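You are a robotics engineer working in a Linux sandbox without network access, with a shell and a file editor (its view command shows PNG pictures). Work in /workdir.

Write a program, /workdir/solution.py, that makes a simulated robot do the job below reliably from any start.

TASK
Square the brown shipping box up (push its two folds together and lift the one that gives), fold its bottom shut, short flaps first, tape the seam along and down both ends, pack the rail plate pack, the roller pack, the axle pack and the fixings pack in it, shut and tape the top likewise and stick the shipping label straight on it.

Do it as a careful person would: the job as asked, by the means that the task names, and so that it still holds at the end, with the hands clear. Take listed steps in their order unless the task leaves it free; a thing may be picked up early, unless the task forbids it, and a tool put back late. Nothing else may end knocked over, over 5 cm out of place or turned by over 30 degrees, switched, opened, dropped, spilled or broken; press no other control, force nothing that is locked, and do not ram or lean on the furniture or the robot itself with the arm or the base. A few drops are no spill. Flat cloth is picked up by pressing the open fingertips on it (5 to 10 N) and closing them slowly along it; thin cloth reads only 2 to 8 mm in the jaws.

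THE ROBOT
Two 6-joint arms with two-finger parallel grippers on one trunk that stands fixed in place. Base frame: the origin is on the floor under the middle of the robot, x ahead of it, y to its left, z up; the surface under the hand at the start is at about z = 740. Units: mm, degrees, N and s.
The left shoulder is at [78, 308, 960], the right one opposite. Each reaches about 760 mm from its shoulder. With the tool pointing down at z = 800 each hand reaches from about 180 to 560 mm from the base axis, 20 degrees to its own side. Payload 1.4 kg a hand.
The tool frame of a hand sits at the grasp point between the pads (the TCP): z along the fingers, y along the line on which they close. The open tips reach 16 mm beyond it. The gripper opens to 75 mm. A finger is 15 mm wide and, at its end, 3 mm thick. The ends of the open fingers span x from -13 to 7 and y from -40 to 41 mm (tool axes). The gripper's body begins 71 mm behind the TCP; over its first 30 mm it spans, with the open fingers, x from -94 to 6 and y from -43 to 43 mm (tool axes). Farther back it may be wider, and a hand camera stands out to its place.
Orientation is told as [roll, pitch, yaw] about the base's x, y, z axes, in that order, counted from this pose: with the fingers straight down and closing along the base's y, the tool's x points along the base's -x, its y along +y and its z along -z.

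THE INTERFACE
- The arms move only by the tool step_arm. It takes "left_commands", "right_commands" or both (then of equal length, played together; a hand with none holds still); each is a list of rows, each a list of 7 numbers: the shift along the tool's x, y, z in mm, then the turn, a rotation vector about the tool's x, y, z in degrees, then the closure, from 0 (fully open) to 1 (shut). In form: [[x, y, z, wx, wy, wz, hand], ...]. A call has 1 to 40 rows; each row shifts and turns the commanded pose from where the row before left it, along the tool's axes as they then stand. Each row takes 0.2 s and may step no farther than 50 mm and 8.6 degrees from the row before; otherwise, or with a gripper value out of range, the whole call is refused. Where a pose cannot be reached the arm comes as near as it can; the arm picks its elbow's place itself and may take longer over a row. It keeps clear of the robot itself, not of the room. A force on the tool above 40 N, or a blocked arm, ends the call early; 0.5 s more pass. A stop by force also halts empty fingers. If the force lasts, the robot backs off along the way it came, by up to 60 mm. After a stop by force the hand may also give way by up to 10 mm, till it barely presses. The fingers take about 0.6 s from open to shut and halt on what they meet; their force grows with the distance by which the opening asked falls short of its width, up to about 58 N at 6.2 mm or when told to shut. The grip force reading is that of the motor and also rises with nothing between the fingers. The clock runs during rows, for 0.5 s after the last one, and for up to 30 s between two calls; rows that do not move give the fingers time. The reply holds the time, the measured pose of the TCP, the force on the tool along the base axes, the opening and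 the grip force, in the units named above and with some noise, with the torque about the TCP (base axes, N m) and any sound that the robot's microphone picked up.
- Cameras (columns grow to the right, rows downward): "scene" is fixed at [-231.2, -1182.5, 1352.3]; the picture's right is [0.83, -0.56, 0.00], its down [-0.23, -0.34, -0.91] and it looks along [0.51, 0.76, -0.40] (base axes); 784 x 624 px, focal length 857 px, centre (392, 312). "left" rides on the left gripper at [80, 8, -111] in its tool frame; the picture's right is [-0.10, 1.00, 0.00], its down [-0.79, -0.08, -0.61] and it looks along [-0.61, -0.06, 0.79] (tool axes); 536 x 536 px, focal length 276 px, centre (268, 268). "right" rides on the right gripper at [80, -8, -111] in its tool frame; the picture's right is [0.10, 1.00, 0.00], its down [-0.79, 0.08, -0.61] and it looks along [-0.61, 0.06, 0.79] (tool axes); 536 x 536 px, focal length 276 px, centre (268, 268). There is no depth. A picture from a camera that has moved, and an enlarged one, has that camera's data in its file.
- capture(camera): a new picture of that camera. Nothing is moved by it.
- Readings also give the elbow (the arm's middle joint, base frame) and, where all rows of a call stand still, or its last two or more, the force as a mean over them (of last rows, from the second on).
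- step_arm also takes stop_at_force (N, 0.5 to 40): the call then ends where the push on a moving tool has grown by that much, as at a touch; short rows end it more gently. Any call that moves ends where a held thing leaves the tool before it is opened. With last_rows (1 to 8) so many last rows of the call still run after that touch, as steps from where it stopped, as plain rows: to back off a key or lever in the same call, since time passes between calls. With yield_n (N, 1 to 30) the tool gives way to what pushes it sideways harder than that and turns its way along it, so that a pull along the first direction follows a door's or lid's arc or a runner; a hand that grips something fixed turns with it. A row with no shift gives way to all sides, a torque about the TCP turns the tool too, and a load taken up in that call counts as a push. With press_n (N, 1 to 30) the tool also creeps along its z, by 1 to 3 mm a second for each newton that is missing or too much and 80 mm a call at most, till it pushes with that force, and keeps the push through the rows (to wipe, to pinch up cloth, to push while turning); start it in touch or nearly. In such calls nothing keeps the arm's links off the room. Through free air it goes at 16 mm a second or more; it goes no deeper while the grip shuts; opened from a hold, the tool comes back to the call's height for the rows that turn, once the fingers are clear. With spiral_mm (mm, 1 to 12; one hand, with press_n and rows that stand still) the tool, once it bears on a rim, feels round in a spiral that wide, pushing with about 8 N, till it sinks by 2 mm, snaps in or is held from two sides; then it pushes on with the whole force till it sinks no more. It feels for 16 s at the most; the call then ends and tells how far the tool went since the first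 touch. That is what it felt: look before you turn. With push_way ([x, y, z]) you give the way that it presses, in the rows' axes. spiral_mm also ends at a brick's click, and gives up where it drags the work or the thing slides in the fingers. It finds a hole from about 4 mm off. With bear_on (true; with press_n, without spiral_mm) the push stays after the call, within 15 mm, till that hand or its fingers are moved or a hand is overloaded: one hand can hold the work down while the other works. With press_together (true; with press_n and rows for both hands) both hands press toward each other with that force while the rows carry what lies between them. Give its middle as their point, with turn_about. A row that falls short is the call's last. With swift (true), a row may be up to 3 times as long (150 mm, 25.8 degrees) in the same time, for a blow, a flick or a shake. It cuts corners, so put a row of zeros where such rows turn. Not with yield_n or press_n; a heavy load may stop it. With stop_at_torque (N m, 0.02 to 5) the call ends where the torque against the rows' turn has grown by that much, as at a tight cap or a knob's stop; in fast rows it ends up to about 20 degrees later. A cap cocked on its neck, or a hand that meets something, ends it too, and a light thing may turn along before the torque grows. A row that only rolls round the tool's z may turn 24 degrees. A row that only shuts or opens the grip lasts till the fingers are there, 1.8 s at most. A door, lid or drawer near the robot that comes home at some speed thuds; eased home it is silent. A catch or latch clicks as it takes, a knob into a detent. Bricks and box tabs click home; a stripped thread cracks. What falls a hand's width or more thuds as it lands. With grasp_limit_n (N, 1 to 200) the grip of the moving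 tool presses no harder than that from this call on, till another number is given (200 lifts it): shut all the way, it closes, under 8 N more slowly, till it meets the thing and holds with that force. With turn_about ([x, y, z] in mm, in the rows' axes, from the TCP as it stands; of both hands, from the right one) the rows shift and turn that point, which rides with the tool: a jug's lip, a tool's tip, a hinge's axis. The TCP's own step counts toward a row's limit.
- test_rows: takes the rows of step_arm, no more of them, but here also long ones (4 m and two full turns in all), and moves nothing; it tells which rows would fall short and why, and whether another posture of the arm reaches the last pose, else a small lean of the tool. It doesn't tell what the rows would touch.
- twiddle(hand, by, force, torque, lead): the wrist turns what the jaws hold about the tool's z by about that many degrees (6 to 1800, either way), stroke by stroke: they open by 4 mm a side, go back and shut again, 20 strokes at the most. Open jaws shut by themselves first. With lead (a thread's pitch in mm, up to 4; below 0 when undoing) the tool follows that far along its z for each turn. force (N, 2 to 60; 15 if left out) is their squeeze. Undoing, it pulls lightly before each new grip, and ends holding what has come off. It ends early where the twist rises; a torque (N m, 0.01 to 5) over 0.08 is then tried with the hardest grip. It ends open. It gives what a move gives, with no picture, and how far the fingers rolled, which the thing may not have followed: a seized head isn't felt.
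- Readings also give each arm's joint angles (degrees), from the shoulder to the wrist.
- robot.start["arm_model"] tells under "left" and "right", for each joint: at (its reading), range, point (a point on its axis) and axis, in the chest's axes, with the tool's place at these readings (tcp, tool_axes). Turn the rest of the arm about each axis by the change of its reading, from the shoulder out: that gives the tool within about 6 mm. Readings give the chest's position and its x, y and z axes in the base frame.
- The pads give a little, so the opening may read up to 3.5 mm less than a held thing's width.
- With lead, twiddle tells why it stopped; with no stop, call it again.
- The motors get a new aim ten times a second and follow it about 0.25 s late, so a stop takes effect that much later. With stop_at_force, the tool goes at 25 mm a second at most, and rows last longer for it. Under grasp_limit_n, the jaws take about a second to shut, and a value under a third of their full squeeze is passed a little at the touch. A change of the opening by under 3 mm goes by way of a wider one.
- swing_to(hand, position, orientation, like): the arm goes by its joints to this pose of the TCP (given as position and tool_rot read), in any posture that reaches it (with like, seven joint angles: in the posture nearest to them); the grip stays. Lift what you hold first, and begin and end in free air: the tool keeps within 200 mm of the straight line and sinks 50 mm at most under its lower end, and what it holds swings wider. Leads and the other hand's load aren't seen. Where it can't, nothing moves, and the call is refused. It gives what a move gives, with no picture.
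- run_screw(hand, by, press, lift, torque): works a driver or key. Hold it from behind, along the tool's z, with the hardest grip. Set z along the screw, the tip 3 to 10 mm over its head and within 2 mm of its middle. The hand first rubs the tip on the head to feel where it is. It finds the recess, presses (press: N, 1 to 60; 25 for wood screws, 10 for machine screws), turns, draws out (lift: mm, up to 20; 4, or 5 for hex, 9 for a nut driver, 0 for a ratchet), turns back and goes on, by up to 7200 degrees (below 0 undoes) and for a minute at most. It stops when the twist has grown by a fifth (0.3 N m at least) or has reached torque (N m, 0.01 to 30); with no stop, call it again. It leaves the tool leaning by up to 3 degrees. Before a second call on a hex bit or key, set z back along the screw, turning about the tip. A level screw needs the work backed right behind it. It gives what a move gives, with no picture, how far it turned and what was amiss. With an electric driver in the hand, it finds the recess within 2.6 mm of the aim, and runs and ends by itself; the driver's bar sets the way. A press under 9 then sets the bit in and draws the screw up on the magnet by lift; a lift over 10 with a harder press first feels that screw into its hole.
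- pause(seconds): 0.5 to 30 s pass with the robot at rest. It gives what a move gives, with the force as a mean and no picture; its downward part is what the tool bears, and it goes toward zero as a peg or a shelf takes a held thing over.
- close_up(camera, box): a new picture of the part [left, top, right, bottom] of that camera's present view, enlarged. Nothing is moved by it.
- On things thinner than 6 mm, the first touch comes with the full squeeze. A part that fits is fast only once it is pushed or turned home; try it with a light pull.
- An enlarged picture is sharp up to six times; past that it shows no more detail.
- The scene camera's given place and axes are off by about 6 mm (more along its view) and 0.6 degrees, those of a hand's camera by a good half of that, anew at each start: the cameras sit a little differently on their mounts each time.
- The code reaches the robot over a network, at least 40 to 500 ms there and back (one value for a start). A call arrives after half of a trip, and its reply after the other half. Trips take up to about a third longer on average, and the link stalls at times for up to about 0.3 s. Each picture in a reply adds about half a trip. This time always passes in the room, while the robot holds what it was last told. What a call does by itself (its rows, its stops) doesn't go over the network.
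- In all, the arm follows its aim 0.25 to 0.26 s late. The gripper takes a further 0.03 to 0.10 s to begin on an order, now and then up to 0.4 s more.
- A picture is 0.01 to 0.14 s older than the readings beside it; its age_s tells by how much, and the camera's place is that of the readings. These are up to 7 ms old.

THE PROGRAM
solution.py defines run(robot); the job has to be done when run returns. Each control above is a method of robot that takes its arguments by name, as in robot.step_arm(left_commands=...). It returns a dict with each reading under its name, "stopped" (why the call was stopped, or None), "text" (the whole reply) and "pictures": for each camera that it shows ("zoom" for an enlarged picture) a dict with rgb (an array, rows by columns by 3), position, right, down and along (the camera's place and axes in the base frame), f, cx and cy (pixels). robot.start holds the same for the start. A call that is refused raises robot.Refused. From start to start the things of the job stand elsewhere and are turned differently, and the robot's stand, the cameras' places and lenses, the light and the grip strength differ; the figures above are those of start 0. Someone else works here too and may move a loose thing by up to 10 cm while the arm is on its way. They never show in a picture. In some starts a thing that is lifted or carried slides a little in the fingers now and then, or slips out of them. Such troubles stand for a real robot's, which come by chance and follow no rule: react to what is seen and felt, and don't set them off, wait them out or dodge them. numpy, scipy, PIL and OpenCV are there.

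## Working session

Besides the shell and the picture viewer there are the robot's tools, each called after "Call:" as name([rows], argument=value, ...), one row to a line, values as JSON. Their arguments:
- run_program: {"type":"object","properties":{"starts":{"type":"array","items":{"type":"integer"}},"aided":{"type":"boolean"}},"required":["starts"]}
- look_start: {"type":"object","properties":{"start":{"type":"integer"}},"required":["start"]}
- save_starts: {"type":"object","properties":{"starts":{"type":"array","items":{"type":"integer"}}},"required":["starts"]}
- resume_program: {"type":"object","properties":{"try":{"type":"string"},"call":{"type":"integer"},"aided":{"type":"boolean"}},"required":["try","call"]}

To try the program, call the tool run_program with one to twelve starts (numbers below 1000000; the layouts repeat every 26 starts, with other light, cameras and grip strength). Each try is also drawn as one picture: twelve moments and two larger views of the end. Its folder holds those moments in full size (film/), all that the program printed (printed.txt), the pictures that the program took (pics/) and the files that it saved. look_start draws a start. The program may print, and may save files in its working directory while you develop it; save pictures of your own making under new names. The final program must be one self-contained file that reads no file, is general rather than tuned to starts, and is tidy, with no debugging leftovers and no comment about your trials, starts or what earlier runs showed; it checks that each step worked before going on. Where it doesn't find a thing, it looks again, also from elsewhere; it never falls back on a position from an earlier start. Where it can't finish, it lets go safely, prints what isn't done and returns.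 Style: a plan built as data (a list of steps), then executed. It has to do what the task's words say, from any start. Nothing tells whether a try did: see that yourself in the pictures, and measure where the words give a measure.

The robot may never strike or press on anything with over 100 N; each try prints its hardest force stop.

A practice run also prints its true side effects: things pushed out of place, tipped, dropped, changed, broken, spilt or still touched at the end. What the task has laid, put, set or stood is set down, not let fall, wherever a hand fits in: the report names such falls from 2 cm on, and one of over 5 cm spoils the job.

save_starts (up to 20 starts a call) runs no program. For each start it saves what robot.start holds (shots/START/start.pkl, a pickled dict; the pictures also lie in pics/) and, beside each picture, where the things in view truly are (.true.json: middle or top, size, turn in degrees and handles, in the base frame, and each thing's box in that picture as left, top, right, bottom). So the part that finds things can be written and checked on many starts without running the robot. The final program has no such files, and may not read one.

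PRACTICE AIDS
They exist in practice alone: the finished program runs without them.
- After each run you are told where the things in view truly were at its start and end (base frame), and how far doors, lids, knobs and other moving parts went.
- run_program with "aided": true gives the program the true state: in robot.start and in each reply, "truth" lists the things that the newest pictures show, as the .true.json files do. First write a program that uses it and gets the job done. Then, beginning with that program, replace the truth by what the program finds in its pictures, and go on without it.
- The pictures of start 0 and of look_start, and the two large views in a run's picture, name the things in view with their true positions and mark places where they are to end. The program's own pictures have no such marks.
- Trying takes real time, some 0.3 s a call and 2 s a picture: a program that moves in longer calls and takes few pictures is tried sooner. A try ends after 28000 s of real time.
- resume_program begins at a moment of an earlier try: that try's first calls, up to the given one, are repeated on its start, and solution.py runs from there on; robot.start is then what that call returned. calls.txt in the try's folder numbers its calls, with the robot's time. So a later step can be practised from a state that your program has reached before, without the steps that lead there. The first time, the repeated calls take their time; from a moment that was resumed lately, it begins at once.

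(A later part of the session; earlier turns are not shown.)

View /workdir/tmp/m1.png

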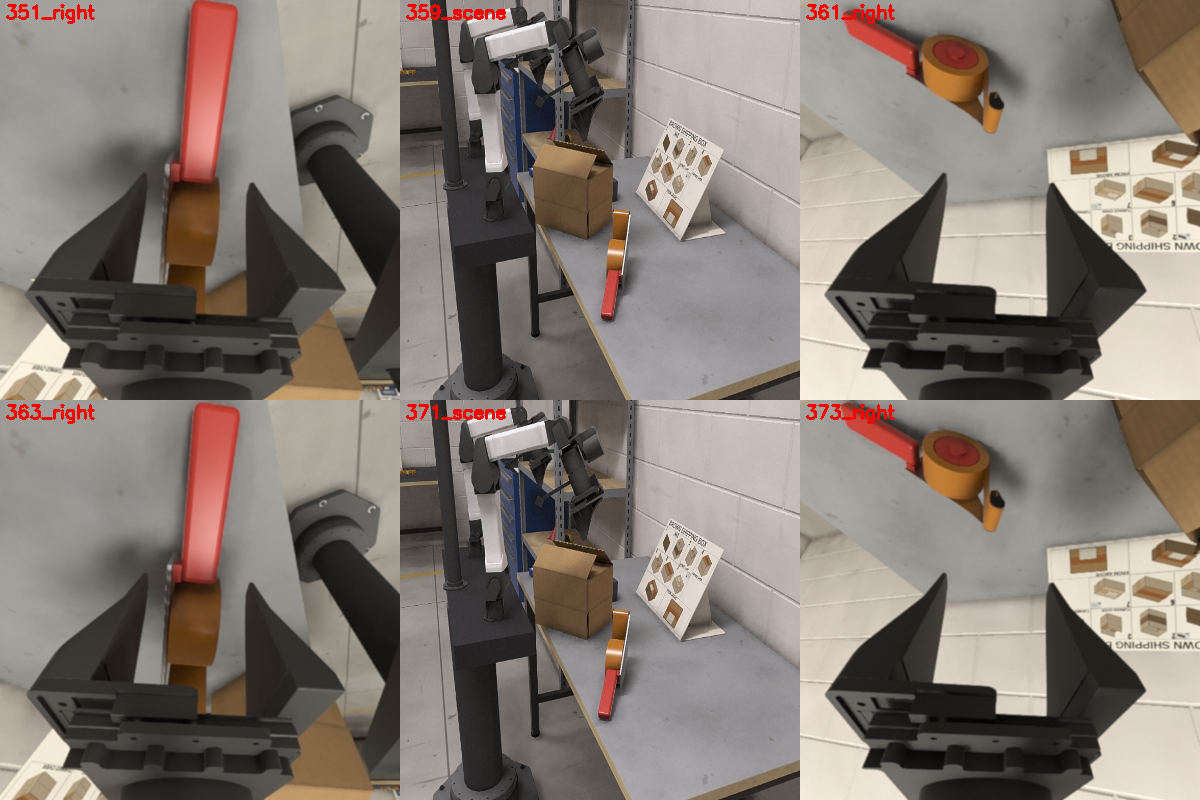

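```bash
cd /workdir; wc -l src/*.py; cat src/j_packs.py
```

```text
   125 src/a_geom.py
   194 src/b_body.py
   224 src/c_rig.py
   120 src/d_things.py
   194 src/e_sight.py
   110 src/f_eyes.py
   159 src/g_find.py
   125 src/h_look.py
   290 src/j_packs.py
   125 src/k_square.py
   143 src/l_carry.py
   171 src/m_flaps.py
   375 src/n_tape.py
   128 src/o_label.py
   115 src/z_plan.py
  2598 total
# ---------------------------------------------------------------- the packs
# They wait on the left, clear of the work, and go into the middle of the box in two stacks, which leaves the short flaps room to bend.
# The long pack lies toward one end, so that the flap at the other can be bent past it.

# Each has its place along and across the box, the pack under it, and how far along it may lie from that place.
STACKS = {"rail plate": (25, 27, None, 6), "roller": (0, -27, None, 12), "axle": (0, -27, "roller", 4), "fixings": (-2, 27, "rail plate", 2.5)}
WAITING_LINE, HOVER = 150.0, 52.0
DEPTHS = (1, 0.8, 0.6, 0.3, 0.15)


def pack_grip(name, flip, tilt, shift=0.0, lean=0.0):
    """The tool's pose, in a pack's frame, when it holds the pack across its width."""
    tips = (shift, 0, 8 + 26 * abs(sin(lean)) - PACKS[name][2] / 2)
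    return pose(rot=turn(EZ, 180 * flip)) @ tip_at(tips, turn(EX, lean) @ turn(EY, -tilt) @ TOOL_DOWN)


def pack_load(name, grip):
    length, _, height = PACKS[name]
    return Load(name, grip, 1.2, balls=[(x * (length - height) / 2, y, 0, height / 2) for x in (-1, -0.5, 0, 0.5, 1) for y in (-8, 8)])


def squared(grip):
    """What becomes of a leaning grip when the jaws have turned the pack square to them."""
    return pose(grip[:3, 3], tool_axes(grip[:3, 2] * (1, 0, 1), EY * grip[1, 1]))


def above(tool, up=HOVER):
    """A pose from which the fingers come down to another without straying along the line on which they close."""
    return shifted(tool, up * (EZ - tool[2, 1] * tool[:3, 1]))


def pick_cases(scene, name, tool):
    return [(each, scene.blocks(name)) for each in (tool, above(tool))]


def any_grip(job, name):
    """An arm and a grip with which a pack can be taken where it lies, and the room that they have."""
    frame, found = job.scene.packs[name], []
    for arm in job.rig.arms:
        for flip in (0, 1):
            numbers, room = best_posture(arm, lambda *numbers: pick_cases(job.scene, name, frame @ pack_grip(name, flip, *numbers)),
                                         [(-15, 8, 48), (-8, 0, 8), (-12, 0, 12)], PACKS[name][1] + 20, tries=40)
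            found.append((arm, pack_grip(name, flip, *numbers), room))
    return max(found, key=lambda way: way[2] + 25 * (way[0] is job.rig.left))


def take_pack(job, name, arm, grip):
    rig, scene = job.rig, job.scene
    last, width = scene.packs[name], PACKS[name][1]
    rig.travel(arm, above(last @ grip), scene.blocks(), width + 24)
    if strayed(last, see_pack(job, name, roam=False), 15, 12):
        raise Trouble("the %s pack is no longer where it was" % name)
    tool = scene.packs[name] @ grip
    arm.opening = max(width + vec(24, 18, 12), key=lambda opening: min(5, clearances(arm.shape(tool, opening)[0][:12], scene.blocks(name, "table")).min()))
    rig.move({arm: above(tool, 32)}, rest=1)
    scene.handled.add(name)
    rig.move({arm: rig.settle(arm, above(tool, 32)) @ tool}, rest=1)
    if abs(rig.grip(arm, 45) + 2 - width) > 6:
        raise Trouble("the fingers have missed the %s pack" % name)
    along, _, up = (inverse(scene.packs[name]) @ rig.at(arm))[:3, 3]
    arm.load = pack_load(name, squared(pose((along, grip[1, 3], up), grip[:3, :3])))
    rig.move({arm: above(tool)}, rest=1)


def check_pack_in_hand(job, arm):
    name = arm.load.name
    grip = find_in_hand(job.eyes.shoot(arm), name, [CUBE * PACKS[name] / 2], arm.load.grip)
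    if grip is None:
        raise Trouble("the %s pack has slipped" % name)
    if strayed(grip, arm.load.grip, 14, 8):
        raise Trouble("the %s pack has turned in the fingers" % name)
    arm.load = pack_load(name, grip)


def release_pack(job, arm, place):
    """Sets the pack down at a place just under it."""
    rig, width = job.rig, PACKS[arm.load.name][1]
    tool = place @ arm.load.grip
    rig.move({arm: shifted(tool, 10 * EZ)}, rest=1)
    tool = rig.settle(arm, shifted(tool, 10 * EZ)) @ tool
    rig.move({arm: shifted(tool, -2 * EZ)}, speed=60, rest=1)
    arm.load = Load()
    rig.move({arm: tool})
    rig.jaws(arm, width + 11)


def lay_flat(job, name):
    """Tips a pack over if it has come to rest on its side or its end."""
    rig, scene, last = job.rig, job.scene, job.scene.packs[name]
    high, wide = abs(last[2, :3] @ PACKS[name]), PACKS[name][2]
    if abs(last[2, 2]) > 0.5:
        return

    def tipping(angle, back, flip, way, tilt, lean):
        edge = flat_pose(*last[:2, 3], TABLE + angle / 20, heading(last[:3, 2]) + 90 + 180 * flip) @ pose(way * wide / 2 * EY, turn(EX, -way * angle))
        return edge @ tip_at((0, -way * wide / 2, high - 18), turn(EX, way * lean) @ turn(EY, -tilt) @ TOOL_DOWN) @ pose(-back * EZ)

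    def plan(arm, *manner):
        posture, room = best_posture(arm, lambda *posture: [(tipping(*stage, *manner, *posture), scene.blocks(name)) for stage in itertools.product((48, 0), (0, HOVER))],
                                     [(-15, 8, 45), (0, 0, 8)], wide + 20, tries=40)
        return room, arm, (*manner, *posture)

    room, arm, manner = max((plan(*each) for each in itertools.product(rig.arms, (0, 1), (1, -1))), key=lambda found: found[0])
    if room < -4:
        raise Trouble("no hand can tip the %s pack over" % name)
    make_way(job, arm)
    rig.travel(arm, tipping(0, HOVER, *manner), scene.blocks(), wide + 24)
    if strayed(last, see_pack(job, name, roam=False), 8, 8):
        raise Trouble("the %s pack is no longer where it was" % name)
    scene.handled.add(name)
    rig.move({arm: tipping(0, 0, *manner)}, rest=1)
    rig.grip(arm, 20)
    rig.move({arm: [tipping(angle, 0, *manner) for angle in (16, 32, 48)]}, rest=1)
    rig.jaws(arm, wide + 20)
    rig.move({arm: tipping(48, HOVER, *manner)}, speed=40, rest=1)
    if abs(see_pack(job, name)[2, 2]) < 0.5:
        raise Trouble("the %s pack still does not lie flat" % name)


def waiting_place(job, name, arm, grip):
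    """The free place farthest from the work where an arm can put a pack, and the left one can take it again."""
    scene, left = job.scene, job.rig.left

    def needs(frame, half):
        fingers = [(x, side * (half[1] + 12), 0, 9) for x in (-14, 0, 14) for side in (-1, 1)]
        return moved_balls(frame, np.vstack([speckle((np.eye(4), half * (1, 1, 0))) + (0, 0, 0, 7), fingers]))

    half, blocks, places = PACKS[name] / 2, scene.blocks(name, "table"), []
    others = np.vstack([(0, 0, 0, 0)] + [needs(frame, PACKS[other] / 2) for other, frame in scene.packs.items() if other != name])
    for x, y, skew in itertools.product(range(240, 600, 14), range(0, int(scene.left_edge) - 25, 14), (0, -20, 20, -45, 45)):
        out = vec(x, y) - ARM_BASE["left"][:2]
        place = flat_pose(x, y, TABLE + half[2], heading(out) + skew)
        outline = apply(place, CUBE * half)
        if norm(out) > 265 and outline[:, 0].min() > scene.front_edge + 12 and outline[:, 1].max() < scene.left_edge - 14:
            places.append((min(outline[:, 1].min(), WAITING_LINE + 15) + 0.08 * min(y, 390) - 0.08 * abs(norm(out) - 330) - 0.2 * abs(skew), place))
    for _, place in sorted(places, key=lambda pair: -pair[0]):
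        if min(clearances(others, [(place, half)]).min(), clearances(needs(place, half), blocks).min()) > 2:
            for turned in (place, place @ pose(rot=turn(EZ, 180))):
                if min(posture_room(each, pick_cases(scene, name, tool), 70) for each, tool in ((arm, turned @ grip), (left, place @ pack_grip(name, 0, 14)))) > 6:
                    return turned
    raise Trouble("there is no free place for the %s pack" % name)


def set_pack_aside(job, name):
    rig, scene = job.rig, job.scene
    lay_flat(job, name)
    arm, grip, room = any_grip(job, name)
    if room < -4:
        raise Trouble("no hand can take the %s pack" % name)
    place = waiting_place(job, name, arm, squared(grip))
    make_way(job, arm)
    take_pack(job, name, arm, grip)
    rig.travel(arm, above(place @ arm.load.grip), scene.blocks(name))
    scene.packs[name] = place
    check_pack_in_hand(job, arm)
    release_pack(job, arm, place)
    rig.move({arm: above(rig.aim[arm])}, rest=1)
    see_pack(job, name)


def clear_work_place(job):
    """Moves the packs that lie where the box and the hands will have to go, and the others too if they take up too much room."""
    scene, moves = job.scene, dict.fromkeys(PACKS, 0)

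    def in_the_way(name):
        return apply(scene.packs[name], CUBE * PACKS[name] / 2)[:, 1].min() < WAITING_LINE - 12

    while any(in_the_way(name) for name in PACKS):
        names = ([name for name in PACKS if in_the_way(name) and moves[name] < 2] or [name for name in PACKS if not moves[name] and any_grip(job, name)[2] > 4]
                 or [name for name in PACKS if in_the_way(name) and moves[name] < 3])
        if not names:
            return
        name = next((name for name in sorted(names, key=moves.get) if any_grip(job, name)[2] > 4), names[0])
        set_pack_aside(job, name)
        moves[name] += 1


def place_in_box(box, name):
    along, across, under, _ = STACKS[name]
    return box.frame @ pose((along, across, 2 * CARD + PACKS[name][2] / 2 + (PACKS[under][2] if under else 0)))


def plan_lowering(job, name):
    """The grip with which the left hand can reach a pack's place in the box, and the pack's poses on its way there from above (1)."""
    scene = job.scene
    blocks = scene.blocks(name, "box") + scene.box.blocks(**{side: 1.25 * scene.box.upper[side] for side in SIDES})  # folded flaps give way

    def lowering(share, lean, lean_x, lean_y):
        place, high = place_in_box(scene.box, name) @ pose(-scene.miss * EX), ramp(share, (0.3, 1), (0, 1))
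        rise = TABLE + scene.box.top + FLAP + 28 + PACKS[name][2] / 2 - place[2, 3]
        return place @ pose((0, STACKS[name][1] * ramp(share, (0.2, 0.6), (0, -0.6)), share * rise), from_rotvec((lean + high * (lean_y - lean), high * lean_x, 0)))

    def cases(tilt, shift, *leans):
        return [(lowering(share, *leans) @ pack_grip(name, 0, tilt, shift), blocks) for share in (0, 1, 0.3, 0.65)]

    tilt, shift, *leans = choose(job.rig.left, cases, [(0, 10, 18), (-10, 2, 16), (-10, 0, 10), (-25, 0, 10), (-10, 0, 25)], PACKS[name][1] + 12)
    return pack_grip(name, 0, tilt, shift), lambda share: lowering(share, *leans)


def leave_in_box(job, lowering):
    rig, left = job.rig, job.rig.left
    name, grip = left.load.name, left.load.grip
    release_pack(job, left, lowering(0))
    job.scene.packs.pop(name, None)
    rig.move({left: [lowering(share) @ grip for share in DEPTHS[::-1]]}, speed=150, rest=1)


def put_in_box(job, name):
    rig, scene, left = job.rig, job.scene, job.rig.left
    if name not in scene.packs:
        return
    lay_flat(job, name)
    grip, lowering = plan_lowering(job, name)

    def room(frame):
        return posture_room(left, pick_cases(scene, name, frame @ grip), PACKS[name][1] + 20)

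    def best_way_round():
        return max((scene.packs[name] @ pose(rot=turn(EZ, angle)) for angle in (0, 180)), key=room)

    if room(best_way_round()) < 2:
        set_pack_aside(job, name)
    scene.packs[name] = best_way_round()
    swept = np.vstack([left.shape(lowering(share) @ grip)[0] for share in (0, 1)])
    rig.travel(rig.right, lookout(rig.right, int(between(swept, rig.right.shape(lookout(rig.right, 1))[0]) > 45)), scene.blocks())
    take_pack(job, name, left, grip)
    rig.travel(left, lowering(1) @ left.load.grip, scene.blocks(name))
    check_pack_in_hand(job, left)
    expect_box(job)
    rig.move({left: [lowering(share) @ left.load.grip for share in DEPTHS]})
    leave_in_box(job, lowering)


def look_into_box(job):
    """A picture from over the box's near side, which shows both its ends alike."""
    box, left, blocks = job.scene.box, job.rig.left, job.scene.blocks()

    def viewing(back, up, *lean):
        return box.frame @ tip_at((0, -back, box.top + FLAP + up), pointing(*lean, 0), MOUNTS["left"][:3, 3])

    manner = choose(left, lambda *manner: [(viewing(*manner), blocks)], [(85, 110, 135), (165, 180, 220), (-4, 0, 14), (-8, 0, 12)], tries=40)
    job.rig.travel(left, viewing(*manner), blocks, 0)
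    return job.eyes.shoot(left)


def shift_in_box(job, name, by):
    """Shifts a pack that lies near its place along the box, unless the fingers do not get round it."""
    rig, left, (_, width, height) = job.rig, job.rig.left, PACKS[name]
    grip, lowering = plan_lowering(job, name)
    rig.travel(left, lowering(1) @ grip, job.scene.blocks(), width + 15)
    top = apply(place_in_box(expect_box(job), name), (0, job.scene.across[name], height / 2))
    way, tool = [lowering(share) @ grip for share in DEPTHS[:3]], lowering(0) @ grip
    rig.move({left: way})
    for aside in apply(inverse(tool), top)[1] + vec(0, 4, -4):
        down = tool @ pose(aside * EY)
        rig.move({left: above(down, height + 8)}, rest=1)
        rig.move({left: rig.settle(left, above(down, height + 8)) @ down}, speed=60, rest=1)
        if rig.at(left)[2, 3] < down[2, 3] + height / 3 and abs(rig.grip(left, 45) + 2 - width) < 6:
            left.load = pack_load(name, shifted(grip, ((inverse(lowering(0)) @ rig.at(left))[0, 3] + by - grip[0, 3]) * EX))
            leave_in_box(job, lowering)
            return
        rig.jaws(left, width + 15)
    rig.move({left: [above(tool, height + 8)] + way[::-1]}, rest=1)


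def shows_in_box(picture, box, name):
    floor = apply(box.frame, [(u, v, 25) for u in range(-116, 117, 4) for v in range(-80, 81, 4)])
    return sample(picture.mask(name) * (picture.rgb @ COLOURS[name][4] > 35), picture.project(floor)[0]).sum() > 15


def centre_in_box(job, name):
    """Looks for a pack in the box, and shifts it if it is in the way of a short flap."""
    scene = job.scene
    for shifts in range(3):
        picture = look_into_box(job)
        box = see_box(job, [picture], roam=False)
        place = place_in_box(box, name)
        found = fit_on_table([picture], name, [CUBE * PACKS[name] / 2], [place], scene.blocks("table"), (20, 12, 6, 4, 3), least=0.3)
        if found is None or strayed(place, found, 25, 10):
            if shows_in_box(picture, box, name) or shows_in_box(peer(job, job.rig.left, apply(box.frame, (0, -30, box.top)), EZ), box, name):
                return
            raise Trouble("the %s pack is not in the box" % name)
        along, scene.across[name], _ = (inverse(place) @ found)[:3, 3]
        if not shifts:
            scene.miss += np.clip(along, -6, 6) / 2
        if abs(along) < STACKS[name][3] or abs(scene.across[name]) > 12:
            return
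        shift_in_box(job, name, -along)
```

```bash
cd /workdir; cat src/z_plan.py src/h_look.py
```

```text
# ---------------------------------------------------------------- the plan

def put_gun_back(job):
    """Slides the gun to where it lay, or as near to that as the hand reaches."""
    scene = job.scene
    right_gun(job)
    inward, middle = unit(level(ARM_BASE["right"] - scene.gun_home[:3, 3])), pose((-130, 48, 0))
    changes = sorted(itertools.product((0, 10, 20, 30), range(-20, 21, 5)), key=lambda change: norm(vec(*change) * (1, 2)))
    places = (shifted(scene.gun_home, shift * inward) @ middle @ pose(rot=turn(EZ, angle)) @ inverse(middle) for shift, angle in changes)
    goal = next((place for place in places if sliding_grip(job, place)[1] > 2), scene.gun_home)
    if strayed(scene.gun, goal, 20, 8):
        slide_gun(job, goal)
    if strayed(scene.gun @ middle, scene.gun_home @ middle, 45, 26):
        raise Trouble("the tape gun is not back in its place")


def hands_clear(job):
    for arm in job.rig.arms:
        job.rig.travel(arm, lookout(arm), obstacles(job, arm))


def ease_off(job, by):
    """Stops pressing, and moves the hands a little away from the table, the robot and each other."""
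    job.rig.move({arm: shifted(job.rig.at(arm), by * vec(1, -arm.outward, 1)) for arm in job.rig.arms}, rest=2)


def let_go(job):
    """Sets down what the hands hold and takes them clear."""
    rig, scene = job.rig, job.scene
    for by in (0, 8, 14, 20):
        if job.manages(ease_off, by):
            break
    for arm in rig.arms:
        if arm.load.weight and rig.width(arm) < 12:
            arm.load = Load()
        if arm.load.name == "gun":
            lay_gun_down(job)
        elif arm.load.name in scene.packs:
            rig.travel(arm, above(scene.packs[arm.load.name] @ arm.load.grip), scene.blocks(arm.load.name))
            release_pack(job, arm, scene.packs[arm.load.name])
        elif rig.squeeze[arm]:
            arm.load = Load()
            rig.jaws(arm, min(75, rig.width(arm) + 25))
    hands_clear(job)


def look_again(job):
    scene = job.scene
    if scene.gun_home is not None:
        pictures = [job.eyes.shoot(arm) for arm in (None, *job.rig.arms)]
        scene.doubts += [scene.box.folded(*fold) for fold in FOLDS if not scene.box.lying]
        see_box(job, pictures)
        job.manages(see_gun, pictures)
        for name in scene.handled & set(scene.packs):
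            seen = job.manages(see_pack, name, pictures + [peer(job, job.rig.left, scene.packs[name][:3, 3], EZ)])
            if scene.box.turns == 3 and (not seen or np.all(np.abs(inverse(scene.box.frame) @ scene.packs[name])[:2, 3] < (HALF_LENGTH, HALF_WIDTH))):
                del scene.packs[name]  # it is looked for in the box later
        if not scene.box.lying and strayed(scene.box_home, scene.box.frame, 45, 10):
            job.manages(carry_box, scene.box_home)


def closing(end):
    return [("fold the %s's short flaps" % end, fold_short_flaps), ("turn the box for shutting its %s" % end, set_box_askew, FOLDING_DRIFTS[end]),
            *[("fold the %s's %s long flap" % (end, name), fold_long_flap, name) for name in LONG_POSTURES], ("tape the %s" % end, tape_seam)]


def packing(name):
    return [("put the %s pack in" % name, put_in_box, name), ("see that the %s pack lies right" % name, centre_in_box, name)]


PLAN = [("find the things", survey),
        ("move the packs out of the way", clear_work_place),
        ("square the box up", square_box),
        ("stand the box bottom up", turn_box, 1),
        *closing("bottom"),
        ("turn the box over", turn_box, 3),
        *[step for name in STACKS for step in packing(name)],
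        *closing("top"),
        ("stick the label on", stick_label),
        ("see that the label is straight", check_label),
        ("put the tape gun back", put_gun_back),
        ("take the hands clear", hands_clear)]
ATTEMPTS = 6


class Job:
    def __init__(self, robot):
        self.rig, self.scene = Rig(robot), Scene()
        self.eyes = Eyes(self.rig)

    def manages(self, action, *arguments):
        try:
            action(self, *arguments)
        except (Trouble, self.rig.robot.Refused) as trouble:
            print("Trouble:", trouble)
            return False
        return True

    def gets_through(self, action, *arguments):
        """Tries a step several times, letting go and looking again in between."""
        for _ in range(ATTEMPTS):
            if self.manages(action, *arguments):
                return True
            if not all(any(self.manages(remedy) for _ in range(3)) for remedy in (let_go, look_again)):
                break
        return False


def run(robot):
    job = Job(robot)
    for number, (_, *step) in enumerate(PLAN):
        if not job.gets_through(*step):
            print("Not done:", "; ".join(text for text, *_ in PLAN[number:]))
            return
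    print("The box is packed, taped and labelled.")
# ---------------------------------------------------------------- looking

# Joint angles. Those of the survey differ enough to show up the errors of all joints; the lookouts are high above everything.
SURVEY = {"left": [(-30, 42, 52, 76, -39, 103), (-65, 25, 109, 19, 28, 95), (-26, 28, 129, -53, -37, 83),
                   (-49, -20, 148, -15, 14, 22), (-32, 25, 136, -57, -67, -65), (-52, 47, 55, 58, -10, -72), (19, -10, 113, 80, -41, -90)],
          "right": [(-28, 41, 74, 80, 28, -53), (-69, -7, 147, -1, 65, -95), (-33, 26, 113, 53, 58, 98),
                    (43, -16, 97, 79, -29, 102), (56, -6, 147, 9, -51, 89), (51, 30, 97, 71, -46, -94)]}
LOOKOUTS = {"left": [(-8, -3, 81, 77, 0, 0), (-35, -10, 80, 76, 0, 0), (19, -10, 111, 79, -41, -90), (5, 12, 70, 70, -40, 60),
                     (-20, -15, 103, 66, 25, 67), (13, -18, 89, 78, -26, -92)],
            "right": [(-25, -3, 81, 77, 0, 0), (15, -10, 80, 76, 0, 0), (45, -15, 107, 73, -30, -101), (-50, 25, 70, 55, 45, -60),
                      (-60, 5, 75, 70, 15, 0), (-18, -17, 108, 76, -18, -35)]}
# Where things may stand before they have been seen.
UNSEEN = STAND_BLOCKS + [block(np.eye(4), (130, -1500, 0), (1500, 1500, 830)), block(np.eye(4), (615, -1500, 0), (1500, 1500, 1020)),
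                         block(np.eye(4), (-500, 560, 0), (1500, 1500, 2000))]


def lookout(arm, number=0):
    return arm.tool(LOOKOUTS[arm.side][number] + arm.errors[:6])


def obstacles(job, arm):
    return UNSEEN if job.scene.feeder is None else job.scene.blocks(arm.load.name)


def make_way(job, arm):
    """Takes the other arm out of this one's way."""
    other = job.rig.other(arm)
    if strayed(job.rig.aim[other], lookout(other), 20, 5):
        job.rig.travel(other, lookout(other), job.scene.blocks())


def views(job, first, roam=True):
    """Some pictures, then ever more new ones: from where the cameras are and, if the hands may roam, from the lookouts."""
    yield first
    yield [job.eyes.shoot(arm) for arm in (None, *job.rig.arms)]
    pictures = []
    for number in range(len(LOOKOUTS["left"]) * roam):
        for arm in job.rig.arms:
            job.rig.travel(arm, lookout(arm, number), obstacles(job, arm), 0 if number and not job.rig.squeeze[arm] else None)
        pictures += [job.eyes.shoot(arm) for arm in (None, *job.rig.arms)]
        yield pictures


def seek(job, name, first, finder, roam=True):
    for pictures in views(job, first, roam):
        found = finder(pictures)
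        if found is not None:
            return found
    raise Trouble("the %s is not to be seen" % name)


def peer(job, arm, point, way):
    """A picture of a point by an arm's camera, from as near to one direction as the arm can come."""
    rig, blocks, chance = job.rig, job.scene.blocks(), np.random.default_rng(0)
    others = rig.other(arm).shape(rig.at(rig.other(arm)))[0]
    for spread in np.linspace(0, 0.6, 900):
        out = unit(unit(way) + chance.normal(0, spread, 3))
        tool = pose(point + chance.uniform(230, 360) * out, tool_axes(-out, chance.normal(size=3)) @ turn(EX, -22)) @ inverse(MOUNTS[arm.side])
        if rig.room(arm, tool, blocks, others) > 25:
            rig.travel(arm, tool, blocks)
            break
    return job.eyes.shoot(arm)


def close_look(job, blocks):
    return job.eyes.look(np.vstack([speckle(each) for each in blocks])[:, :3])


def see_pack(job, name, pictures=None, roam=True):
    scene = job.scene
    last = scene.packs.get(name, np.eye(4))
    found = seek(job, name + " pack", pictures or close_look(job, [(last, PACKS[name] / 2)]),
                 lambda pictures: find_pack(pictures, name, scene.blocks(name, "table", "label"), last, scene.table), roam)
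    scene.packs[name] = pose(found[:3, 3], turn(EZ, 180 * (found[:3, 0] @ last[:3, 0] < 0)) @ found[:3, :3])
    scene.handled.discard(name)
    return scene.packs[name]


def see_gun(job, pictures=None, roam=True):
    scene = job.scene
    scene.gun = seek(job, "tape gun", pictures or job.eyes.look(apply(scene.gun, np.vstack(GUN_RED))),
                     lambda pictures: find_gun(pictures, scene.blocks("gun", "table"), scene.gun, scene.table), roam)
    return scene.gun


def see_box(job, pictures=None, roam=True):
    scene = job.scene
    scene.box = seek(job, "box", pictures or close_look(job, scene.box.blocks()),
                     lambda pictures: find_box(pictures, (scene.box, *scene.doubts), scene.blocks("box", "table")), roam)
    scene.doubts = []
    return scene.box


def expect_box(job):
    """Makes sure that the box still is as it was."""
    last, box = job.scene.box, see_box(job, roam=False)
    if strayed(last.frame, box.frame, 20, 7):
        raise Trouble("the box is no longer where it was")
    return box


def survey(job):
    """Looks at the table from many sides, which tells the errors of the arms and cameras and where everything is."""
    rig, eyes, scene = job.rig, job.eyes, job.scene
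    for arm in rig.arms:
        rig.travel(arm, lookout(arm), UNSEEN, 0)
    pictures = [eyes.shoot()]
    for arm in rig.arms:
        for joints in SURVEY[arm.side] + LOOKOUTS[arm.side][:1]:
            rig.travel(arm, arm.tool(vec(*joints)), UNSEEN)
            pictures.append(eyes.shoot(arm))
    pictures.append(eyes.shoot())
    flat = calibrate(eyes, pictures)
    if flat is None:
        raise Trouble("the flat box is not to be seen")
    table = top_view(pictures, bare_table, 0)
    scene.box, scene.board, (scene.front_edge, scene.left_edge) = tube(flat, 0), find_board(table, flat), find_table_edges(table)
    scene.feeder = seek(job, "label", pictures[1:-1], lambda pictures: find_feeder(pictures, None, scene.table))
    see_gun(job, pictures[1:-1])
    for name in PACKS:
        see_pack(job, name, pictures[1:-1])
    calibrate(eyes, pictures, scene.blocks("box", "table"))  # now it is known what hides parts of the box
    scene.gun_home = scene.gun
```

```bash
cd /workdir; cat src/g_find.py; cat dev/rep.py; ls tmp/*.pkl
```

```text
# ---------------------------------------------------------------- finding the things

RING = np.array([(cos(angle), sin(angle), 0) for angle in range(0, 360, 15)])
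GUN_RED = [HUB + 36.2 * RING, vec(-226, 36, 0) + CUBE * (64, 9.5, 15.5)]  # its hub and its handle
GUN_ROLL = np.vstack([HUB * (1, 1, side) + 53 * RING for side in (1, -1)])
# How it may lie after a fall, from the point of the table under its handle's middle.
GUN_UPSIDE_DOWN = pose((226, -36, GUN_HEIGHT - 2)) @ GUN_OVER
GUN_ON_ROLL = pose(33 * EZ, turn(EY, -21.5) @ turn(EX, -90)) @ pose((226, -36, 0))
GUN_ON_ROLLER = pose(18 * EZ, turn(EY, -7.5) @ turn(EX, 90)) @ pose((226, -36, 0))
SHADOWS = block(np.eye(4), (0, -1500, TABLE - 8), (1500, 1500, TABLE + 8))  # so near the table the box's outline is not to be trusted


def fit_on_table(pictures, colour, solids, guesses, blocks, reaches=(14, 7, 4, 3), least=0.45):
    """Shifts and turns frames on their level till the solids in them fit the pictures.

    Gives the best, with a liking for upright ones, or None if none fits."""
    best = None
    for guess in (guess for guess in guesses if guess is not None):

        def placed(numbers, frame=guess):
            return pose(frame[:3, 3] + (*numbers[:2], 0), turn(EZ, numbers[2]) @ frame[:3, :3])

        liking = 0.8 + 0.2 * abs(guess[2, 2])
        if least > 0.86 * liking:
            break
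        numbers, borne, unsure = fit(pictures, colour, lambda numbers: [apply(placed(numbers), solid) for solid in solids],
                                     (0, 0, 0), (15, 15, 15), reaches, blocks)
        if borne * liking > least and max(unsure) < 7:
            best, least = placed(numbers), borne * liking
    return best


def find_in_hand(picture, colour, solids, grip):
    """The tool's pose in the frame of what it holds, which may have slid or swung between the pads; None if that is not there."""
    tool = picture.camera @ inverse(MOUNTS[picture.arm.side] @ small_pose(picture.arm.errors[12:]))

    def shape(six):
        return [apply(tool @ small_pose(six) @ inverse(grip), solid) for solid in solids]

    fits = [fit([picture], colour, shape, (0, 0, 0, 0, swing, 0), (8, 1, 4, 1, 10, 1), (16, 8, 4, 3)) for swing in (0, -25, 25)]
    six, borne, _ = max(fits, key=lambda found: found[1] - abs(found[0][4]) / 300)
    return grip @ inverse(small_pose(six)) if borne > 0.45 else None


def find_flat(pictures, blocks, last):
    return fit_on_table(pictures, "card", flat_shape((0, 0, 0)) - TABLE * EZ, (last, spot_flat(pictures)), blocks, least=0.65)


def find_pack(pictures, name, blocks, last, area):
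    """Finds a pack that lies flat, lies on its side or stands on its end."""

    def guesses():
        yield last
        for attitude in (np.eye(3), turn(EX, 90), turn(EY, 90)):
            half = np.abs(attitude @ PACKS[name]) / 2
            view = np.fmin(*(top_view(pictures, lambda picture: picture.filled(name), share * half[2], blocks) for share in (0.3, 1.7)))
            frame = match(view, [(*-half[:2], *half[:2])], [(*-half[:2] - 20, *half[:2] + 20)], range(0, 180, 10), area)
            yield from (frame @ pose(half[2] * EZ, turn(EZ, yaw) @ attitude) for yaw in (0, 35, -35, 70, -70))

    return fit_on_table(pictures, name, [CUBE * PACKS[name] / 2], guesses(), blocks, (20, 12, 6, 4, 3))


def colour_share(pictures, colour, points, blocks):
    """The share of some points that have a colour where the pictures show them."""
    seen = [sample(picture.mask(colour), picture.project(points)[0])[picture.sees(points, blocks)] for picture in pictures]
    return np.concatenate([[0], *seen]).mean()


def find_gun(pictures, blocks, last, area):
    """Finds the gun by its red hub and handle or, as it may have fallen any way up, by its handle and by where its roll is."""
    red, reaches = top_view(pictures, lambda picture: picture.mask("gun"), 48, blocks), (20, 12, 6, 4, 3)
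    lasts = [] if last is None else [last]
    frame = match(red, [(49, -2, 103, 52), (-110, -12, 18, 12)], [(20, -30, 132, 78), (-130, -40, 30, 40)], range(-180, 180, 8), area)
    gun = fit_on_table(pictures, "gun", GUN_RED, filter(face_up, [*lasts, frame @ pose((180, -36, GUN_HEIGHT))]), blocks, reaches, 0.65)
    if gun is not None and colour_share(pictures, "gun", apply(gun, HUB + 25 * RING), blocks) > 0.3:
        return gun

    def merit(gun):
        return np.prod([fit(pictures, colour, lambda shift: [apply(gun, solid) + shift], np.zeros(3), (3, 3, 3), (6, 3), blocks)[1]
                        for colour, solid in (("gun", GUN_RED[1]), ("tape", GUN_ROLL))])

    frame = match(red, [(-55, -9, 0, 9), (0, -9, 55, 9)], [(-75, -40, 75, 40)], range(0, 180, 6), area)
    guesses = lasts + [frame @ pose(rot=turn(EZ, yaw)) @ rest for rest in (GUN_UPSIDE_DOWN, GUN_ON_ROLL, GUN_ON_ROLLER) for yaw in (0, 180)]
    guns = [gun for gun in (fit_on_table(pictures, "gun", GUN_RED[1:], [guess], blocks, (32, *reaches)) for guess in guesses) if gun is not None]
    guns += [gun @ GUN_OVER for gun in guns if abs(gun[2, 2]) > 0.9]
    return max([(0.22, None)] + [(merit(gun) / (1 + face_up(gun)), gun) for gun in guns], key=lambda pair: pair[0])[1]


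def fit_box(pictures, box, blocks):
    """The box, with its skew and half-open flaps, that fits the pictures near a guess, and the share of its outline that they bear out."""
    ajar = [name for name, angle in box.upper.items() if 5 < angle < 85]

    def state(numbers):
        return Box(flat_pose(*numbers[:2], TABLE, numbers[2]), box.turns, {**box.upper, **dict(zip(ajar, numbers[4:]))}, box.lower, numbers[3])

    guess = vec(*place_of(box.frame), box.skew, *(box.upper[name] for name in ajar))
    spread = (30, 30, 10, 1 if box.turns else 8, *(10 if box.upper[name] > 15 else 2 for name in ajar))
    fits = []
    for reaches in ((16, 10, 5, 3), (50, 32, 20, 10, 5, 3)):
        if not fits or fits[0][1] < 0.85 or max(fits[0][2][:3]) > 4:
            fits.append(fit(pictures, "card", lambda numbers: corners(state(numbers).blocks()), guess, spread, reaches, [*blocks, SHADOWS]))
    numbers, borne, unsure = max(fits, key=lambda found: found[1])
    doubt = unsure ** 2 / (unsure ** 2 + 16 + (numbers - guess) ** 2 / 4)
    expected = borne > 0.9 and norm((numbers - guess)[:3]) < 12
    return state(numbers + doubt * (guess - numbers)), borne * (max(unsure[:3]) < (20 if expected else 10))


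def find_box(pictures, guesses, blocks):
    """Tries some guesses, the likeliest first, where they are and then wherever the pictures show most card."""

    def tried(guess, frame):
        box, borne = fit_box(pictures, guess.moved(frame), blocks)
        return borne - 0.15 * strayed(guess.frame, box.frame, 30, 10) - 0.04 * (guess is not guesses[0]), box

    def spot(guess):
        half = np.abs(apply(inverse(guess.frame), np.vstack(corners(guess.blocks())))).max(axis=0)[:2]
        view = np.minimum(*(top_view(pictures, lambda picture: picture.mask("card"), share * guess.height, blocks) for share in (0.2, 1.8)))
        return match(view, [(*-half, *half)], [(*-half - 30, *half + 30)], place_of(guess.frame)[2] + np.arange(-40, 41, 8))

    flats, others = [guess for guess in guesses if guess.skew > 85], [guess for guess in guesses if guess.skew <= 85]
    found = [(0.53, None)] + [tried(guess, guess.frame) for guess in others]
    if max(merit for merit, _ in found) < 0.65:
        base = find_flat(pictures, blocks, flats[0].base) if flats else None
        if base is not None:
            return tube(base, 0)
        found += [tried(guess, spot(guess)) for guess in others]
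    return max(found, key=lambda pair: pair[0])[1]


def brightness(picture):
    return np.log(picture.hsv[..., 2] + 10)


def find_feeder(pictures, last, area):
    """Finds the white label on the dark feeder."""
    frame = match(top_view(pictures, brightness, LABEL_HEIGHT), [(*-LABEL / 2, *LABEL / 2)], [(-30, -58, 82, 58)], range(-72, 73, 6), area)
    return fit_on_table(pictures, "white", [CUBE[::2] * (*LABEL / 2, 0) + LABEL_HEIGHT * EZ], (last, frame), (), (8, 5, 3, 3))


def bare_table(picture):
    """Where a picture has the table's cool grey."""
    smooth = cv2.GaussianBlur(picture.rgb, (0, 0), 1.5)
    tint = (smooth[..., 2] - smooth[..., 0]) / (smooth.mean(axis=2) + 10)
    return np.float32((tint > 0.025) & (tint < 0.2) & (smooth[..., 1] > 85))


def find_board(table, flat):
    """Finds the foot of the instruction board, behind the box."""
    behind = (MAP_X > flat[0, 3] + 140) & (np.abs(MAP_Y - apply(flat, HALF_WIDTH * EX)[1]) < 200)
    return match(-table, [(0, -210, 50, 210)], [(-24, -210, 0, 210)], range(-30, 31, 3), behind)


def find_table_edges(table):
    """The table's front and left edge."""
    bare = np.nan_to_num(table) > 0.6
    front = MAP_X[0][np.argmax(bare.mean(axis=0) > 0.25)]
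    return front, MAP_Y[::-1, 0][np.argmax(bare[::-1, (MAP_X[0] > front) & (MAP_X[0] < front + 300)].mean(axis=1) > 0.6)]


# replays the survey of a tidy run from its pictures: job=replay('087_start252'); pic(job,run,'049_zoom','left')
import glob,json,os,time,resource,pickle,sys
for f in sorted(glob.glob('/workdir/src/[a-z]_*.py')): exec(compile(open(f).read(),f,'exec'))
def data_of(run,n):
    f='/workdir/runs/%s/pics/%s.png'%(run,n); d=json.load(open(f[:-3]+'json')); d['rgb']=cv2.imread(f)[...,::-1].copy(); return d
def names(run): return sorted((os.path.basename(f)[:-4] for f in glob.glob('/workdir/runs/%s/pics/*.png'%run)),key=lambda n:int(n.split('_')[0]))
class Fake:
    class Refused(Exception): pass
    def __init__(s,run):
        s.run=run; s.q=names(run)[3:]; s.start={'pictures':{k:data_of(run,'000_'+k) for k in('scene','left','right')}}; s.r={}
        for k in SIDES: s.r.update({k+'_width':0,k+'_finger_force':0}); s.set_from(k,s.start['pictures'][k])
    def set(s,k,T): s.r[k+'_position']=list(T[:3,3]); s.r[k+'_tool_rot']=list(Rotation.from_matrix(T[:3,:3]@TOOL_DOWN).as_euler('xyz',degrees=True))
    def set_from(s,k,d): s.set(k,pose(d['position'],camera_axes(d['right'],d['down'],d['along']))@inverse(MOUNTS[k]))
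    def pause(s,seconds): return s.r
    def capture(s,camera):
        n=s.q.pop(0); assert n.endswith(camera),(n,camera); d=data_of(s.run,n)
        if camera!='scene': s.set_from(camera,d)
        return {'pictures':{camera:d}}
def _tr(g,arm,goal,blocks,opening=None):
    if opening is not None: arm.opening=opening
    g.aim[arm]=goal; g.command[arm]=arm.read_pose(goal); g.robot.set(arm.side,g.command[arm])
def replay(run):
    job=Job(Fake(run)); f='/workdir/tmp/%s.pkl'%run
    if os.path.exists(f):
        sc,job.eyes.casts,job.eyes.errors,e=pickle.load(open(f,'rb')); job.scene.__dict__.update(sc.__dict__)
        for A,x in zip(job.rig.arms,e): A.set_errors(x); _tr(job.rig,A,lookout(A),0,0)
        return job
    old=Rig.travel; Rig.travel=_tr; survey(job); Rig.travel=old
    pickle.dump((job.scene,job.eyes.casts,job.eyes.errors,[A.errors for A in job.rig.arms]),open(f,'wb')); return job
def pic(job,n,cam=None):
    d=data_of(job.rig.robot.run,n); cam=cam or n.split('_')[1]
    if cam=='zoom': cam='scene' if d['position'][1]<-900 or d['position'][0]<-100 or d['position'][0]>900 or d['position'][1]>900 else 'left' if d['position'][1]>-150 else 'right'
    if cam!='scene': job.rig.robot.set_from(cam,d)
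    return job.eyes.picture(d,{'left':job.rig.left,'right':job.rig.right}.get(cam))
def sheet(run,ns,out,size=400,cols=4):
    ims=[cv2.putText(cv2.resize(data_of(run,n)['rgb'][...,::-1].copy(),(size,size)),n,(5,18),0,.6,(0,0,255),2) for n in ns]
    ims+=[ims[0]*0]*(-len(ims)%cols); cv2.imwrite(out,np.vstack([np.hstack(ims[i:i+cols]) for i in range(0,len(ims),cols)]))
if __name__=='__main__' and len(sys.argv)>1:
    t=time.time(); job=replay(sys.argv[1]); print(sys.argv[1],'survey',round(time.time()-t),'s',resource.getrusage(0).ru_maxrss//1024,'MB',{k:place_of(v).round() for k,v in job.scene.packs.items()},flush=True)
    if len(sys.argv)>2:
        try: clear_work_place(job)
        except AttributeError as e: print(e,round(time.time()-t),resource.getrusage(0).ru_maxrss//1024)
tmp/087_start210.pkl
tmp/087_start231.pkl
tmp/087_start252.pkl
tmp/087_start267.pkl
tmp/cal.pkl
tmp/cal12.pkl
tmp/cal15.pkl
tmp/cal16.pkl
tmp/cal2.pkl
tmp/cal23.pkl
tmp/cal4.pkl
tmp/last.pkl
```

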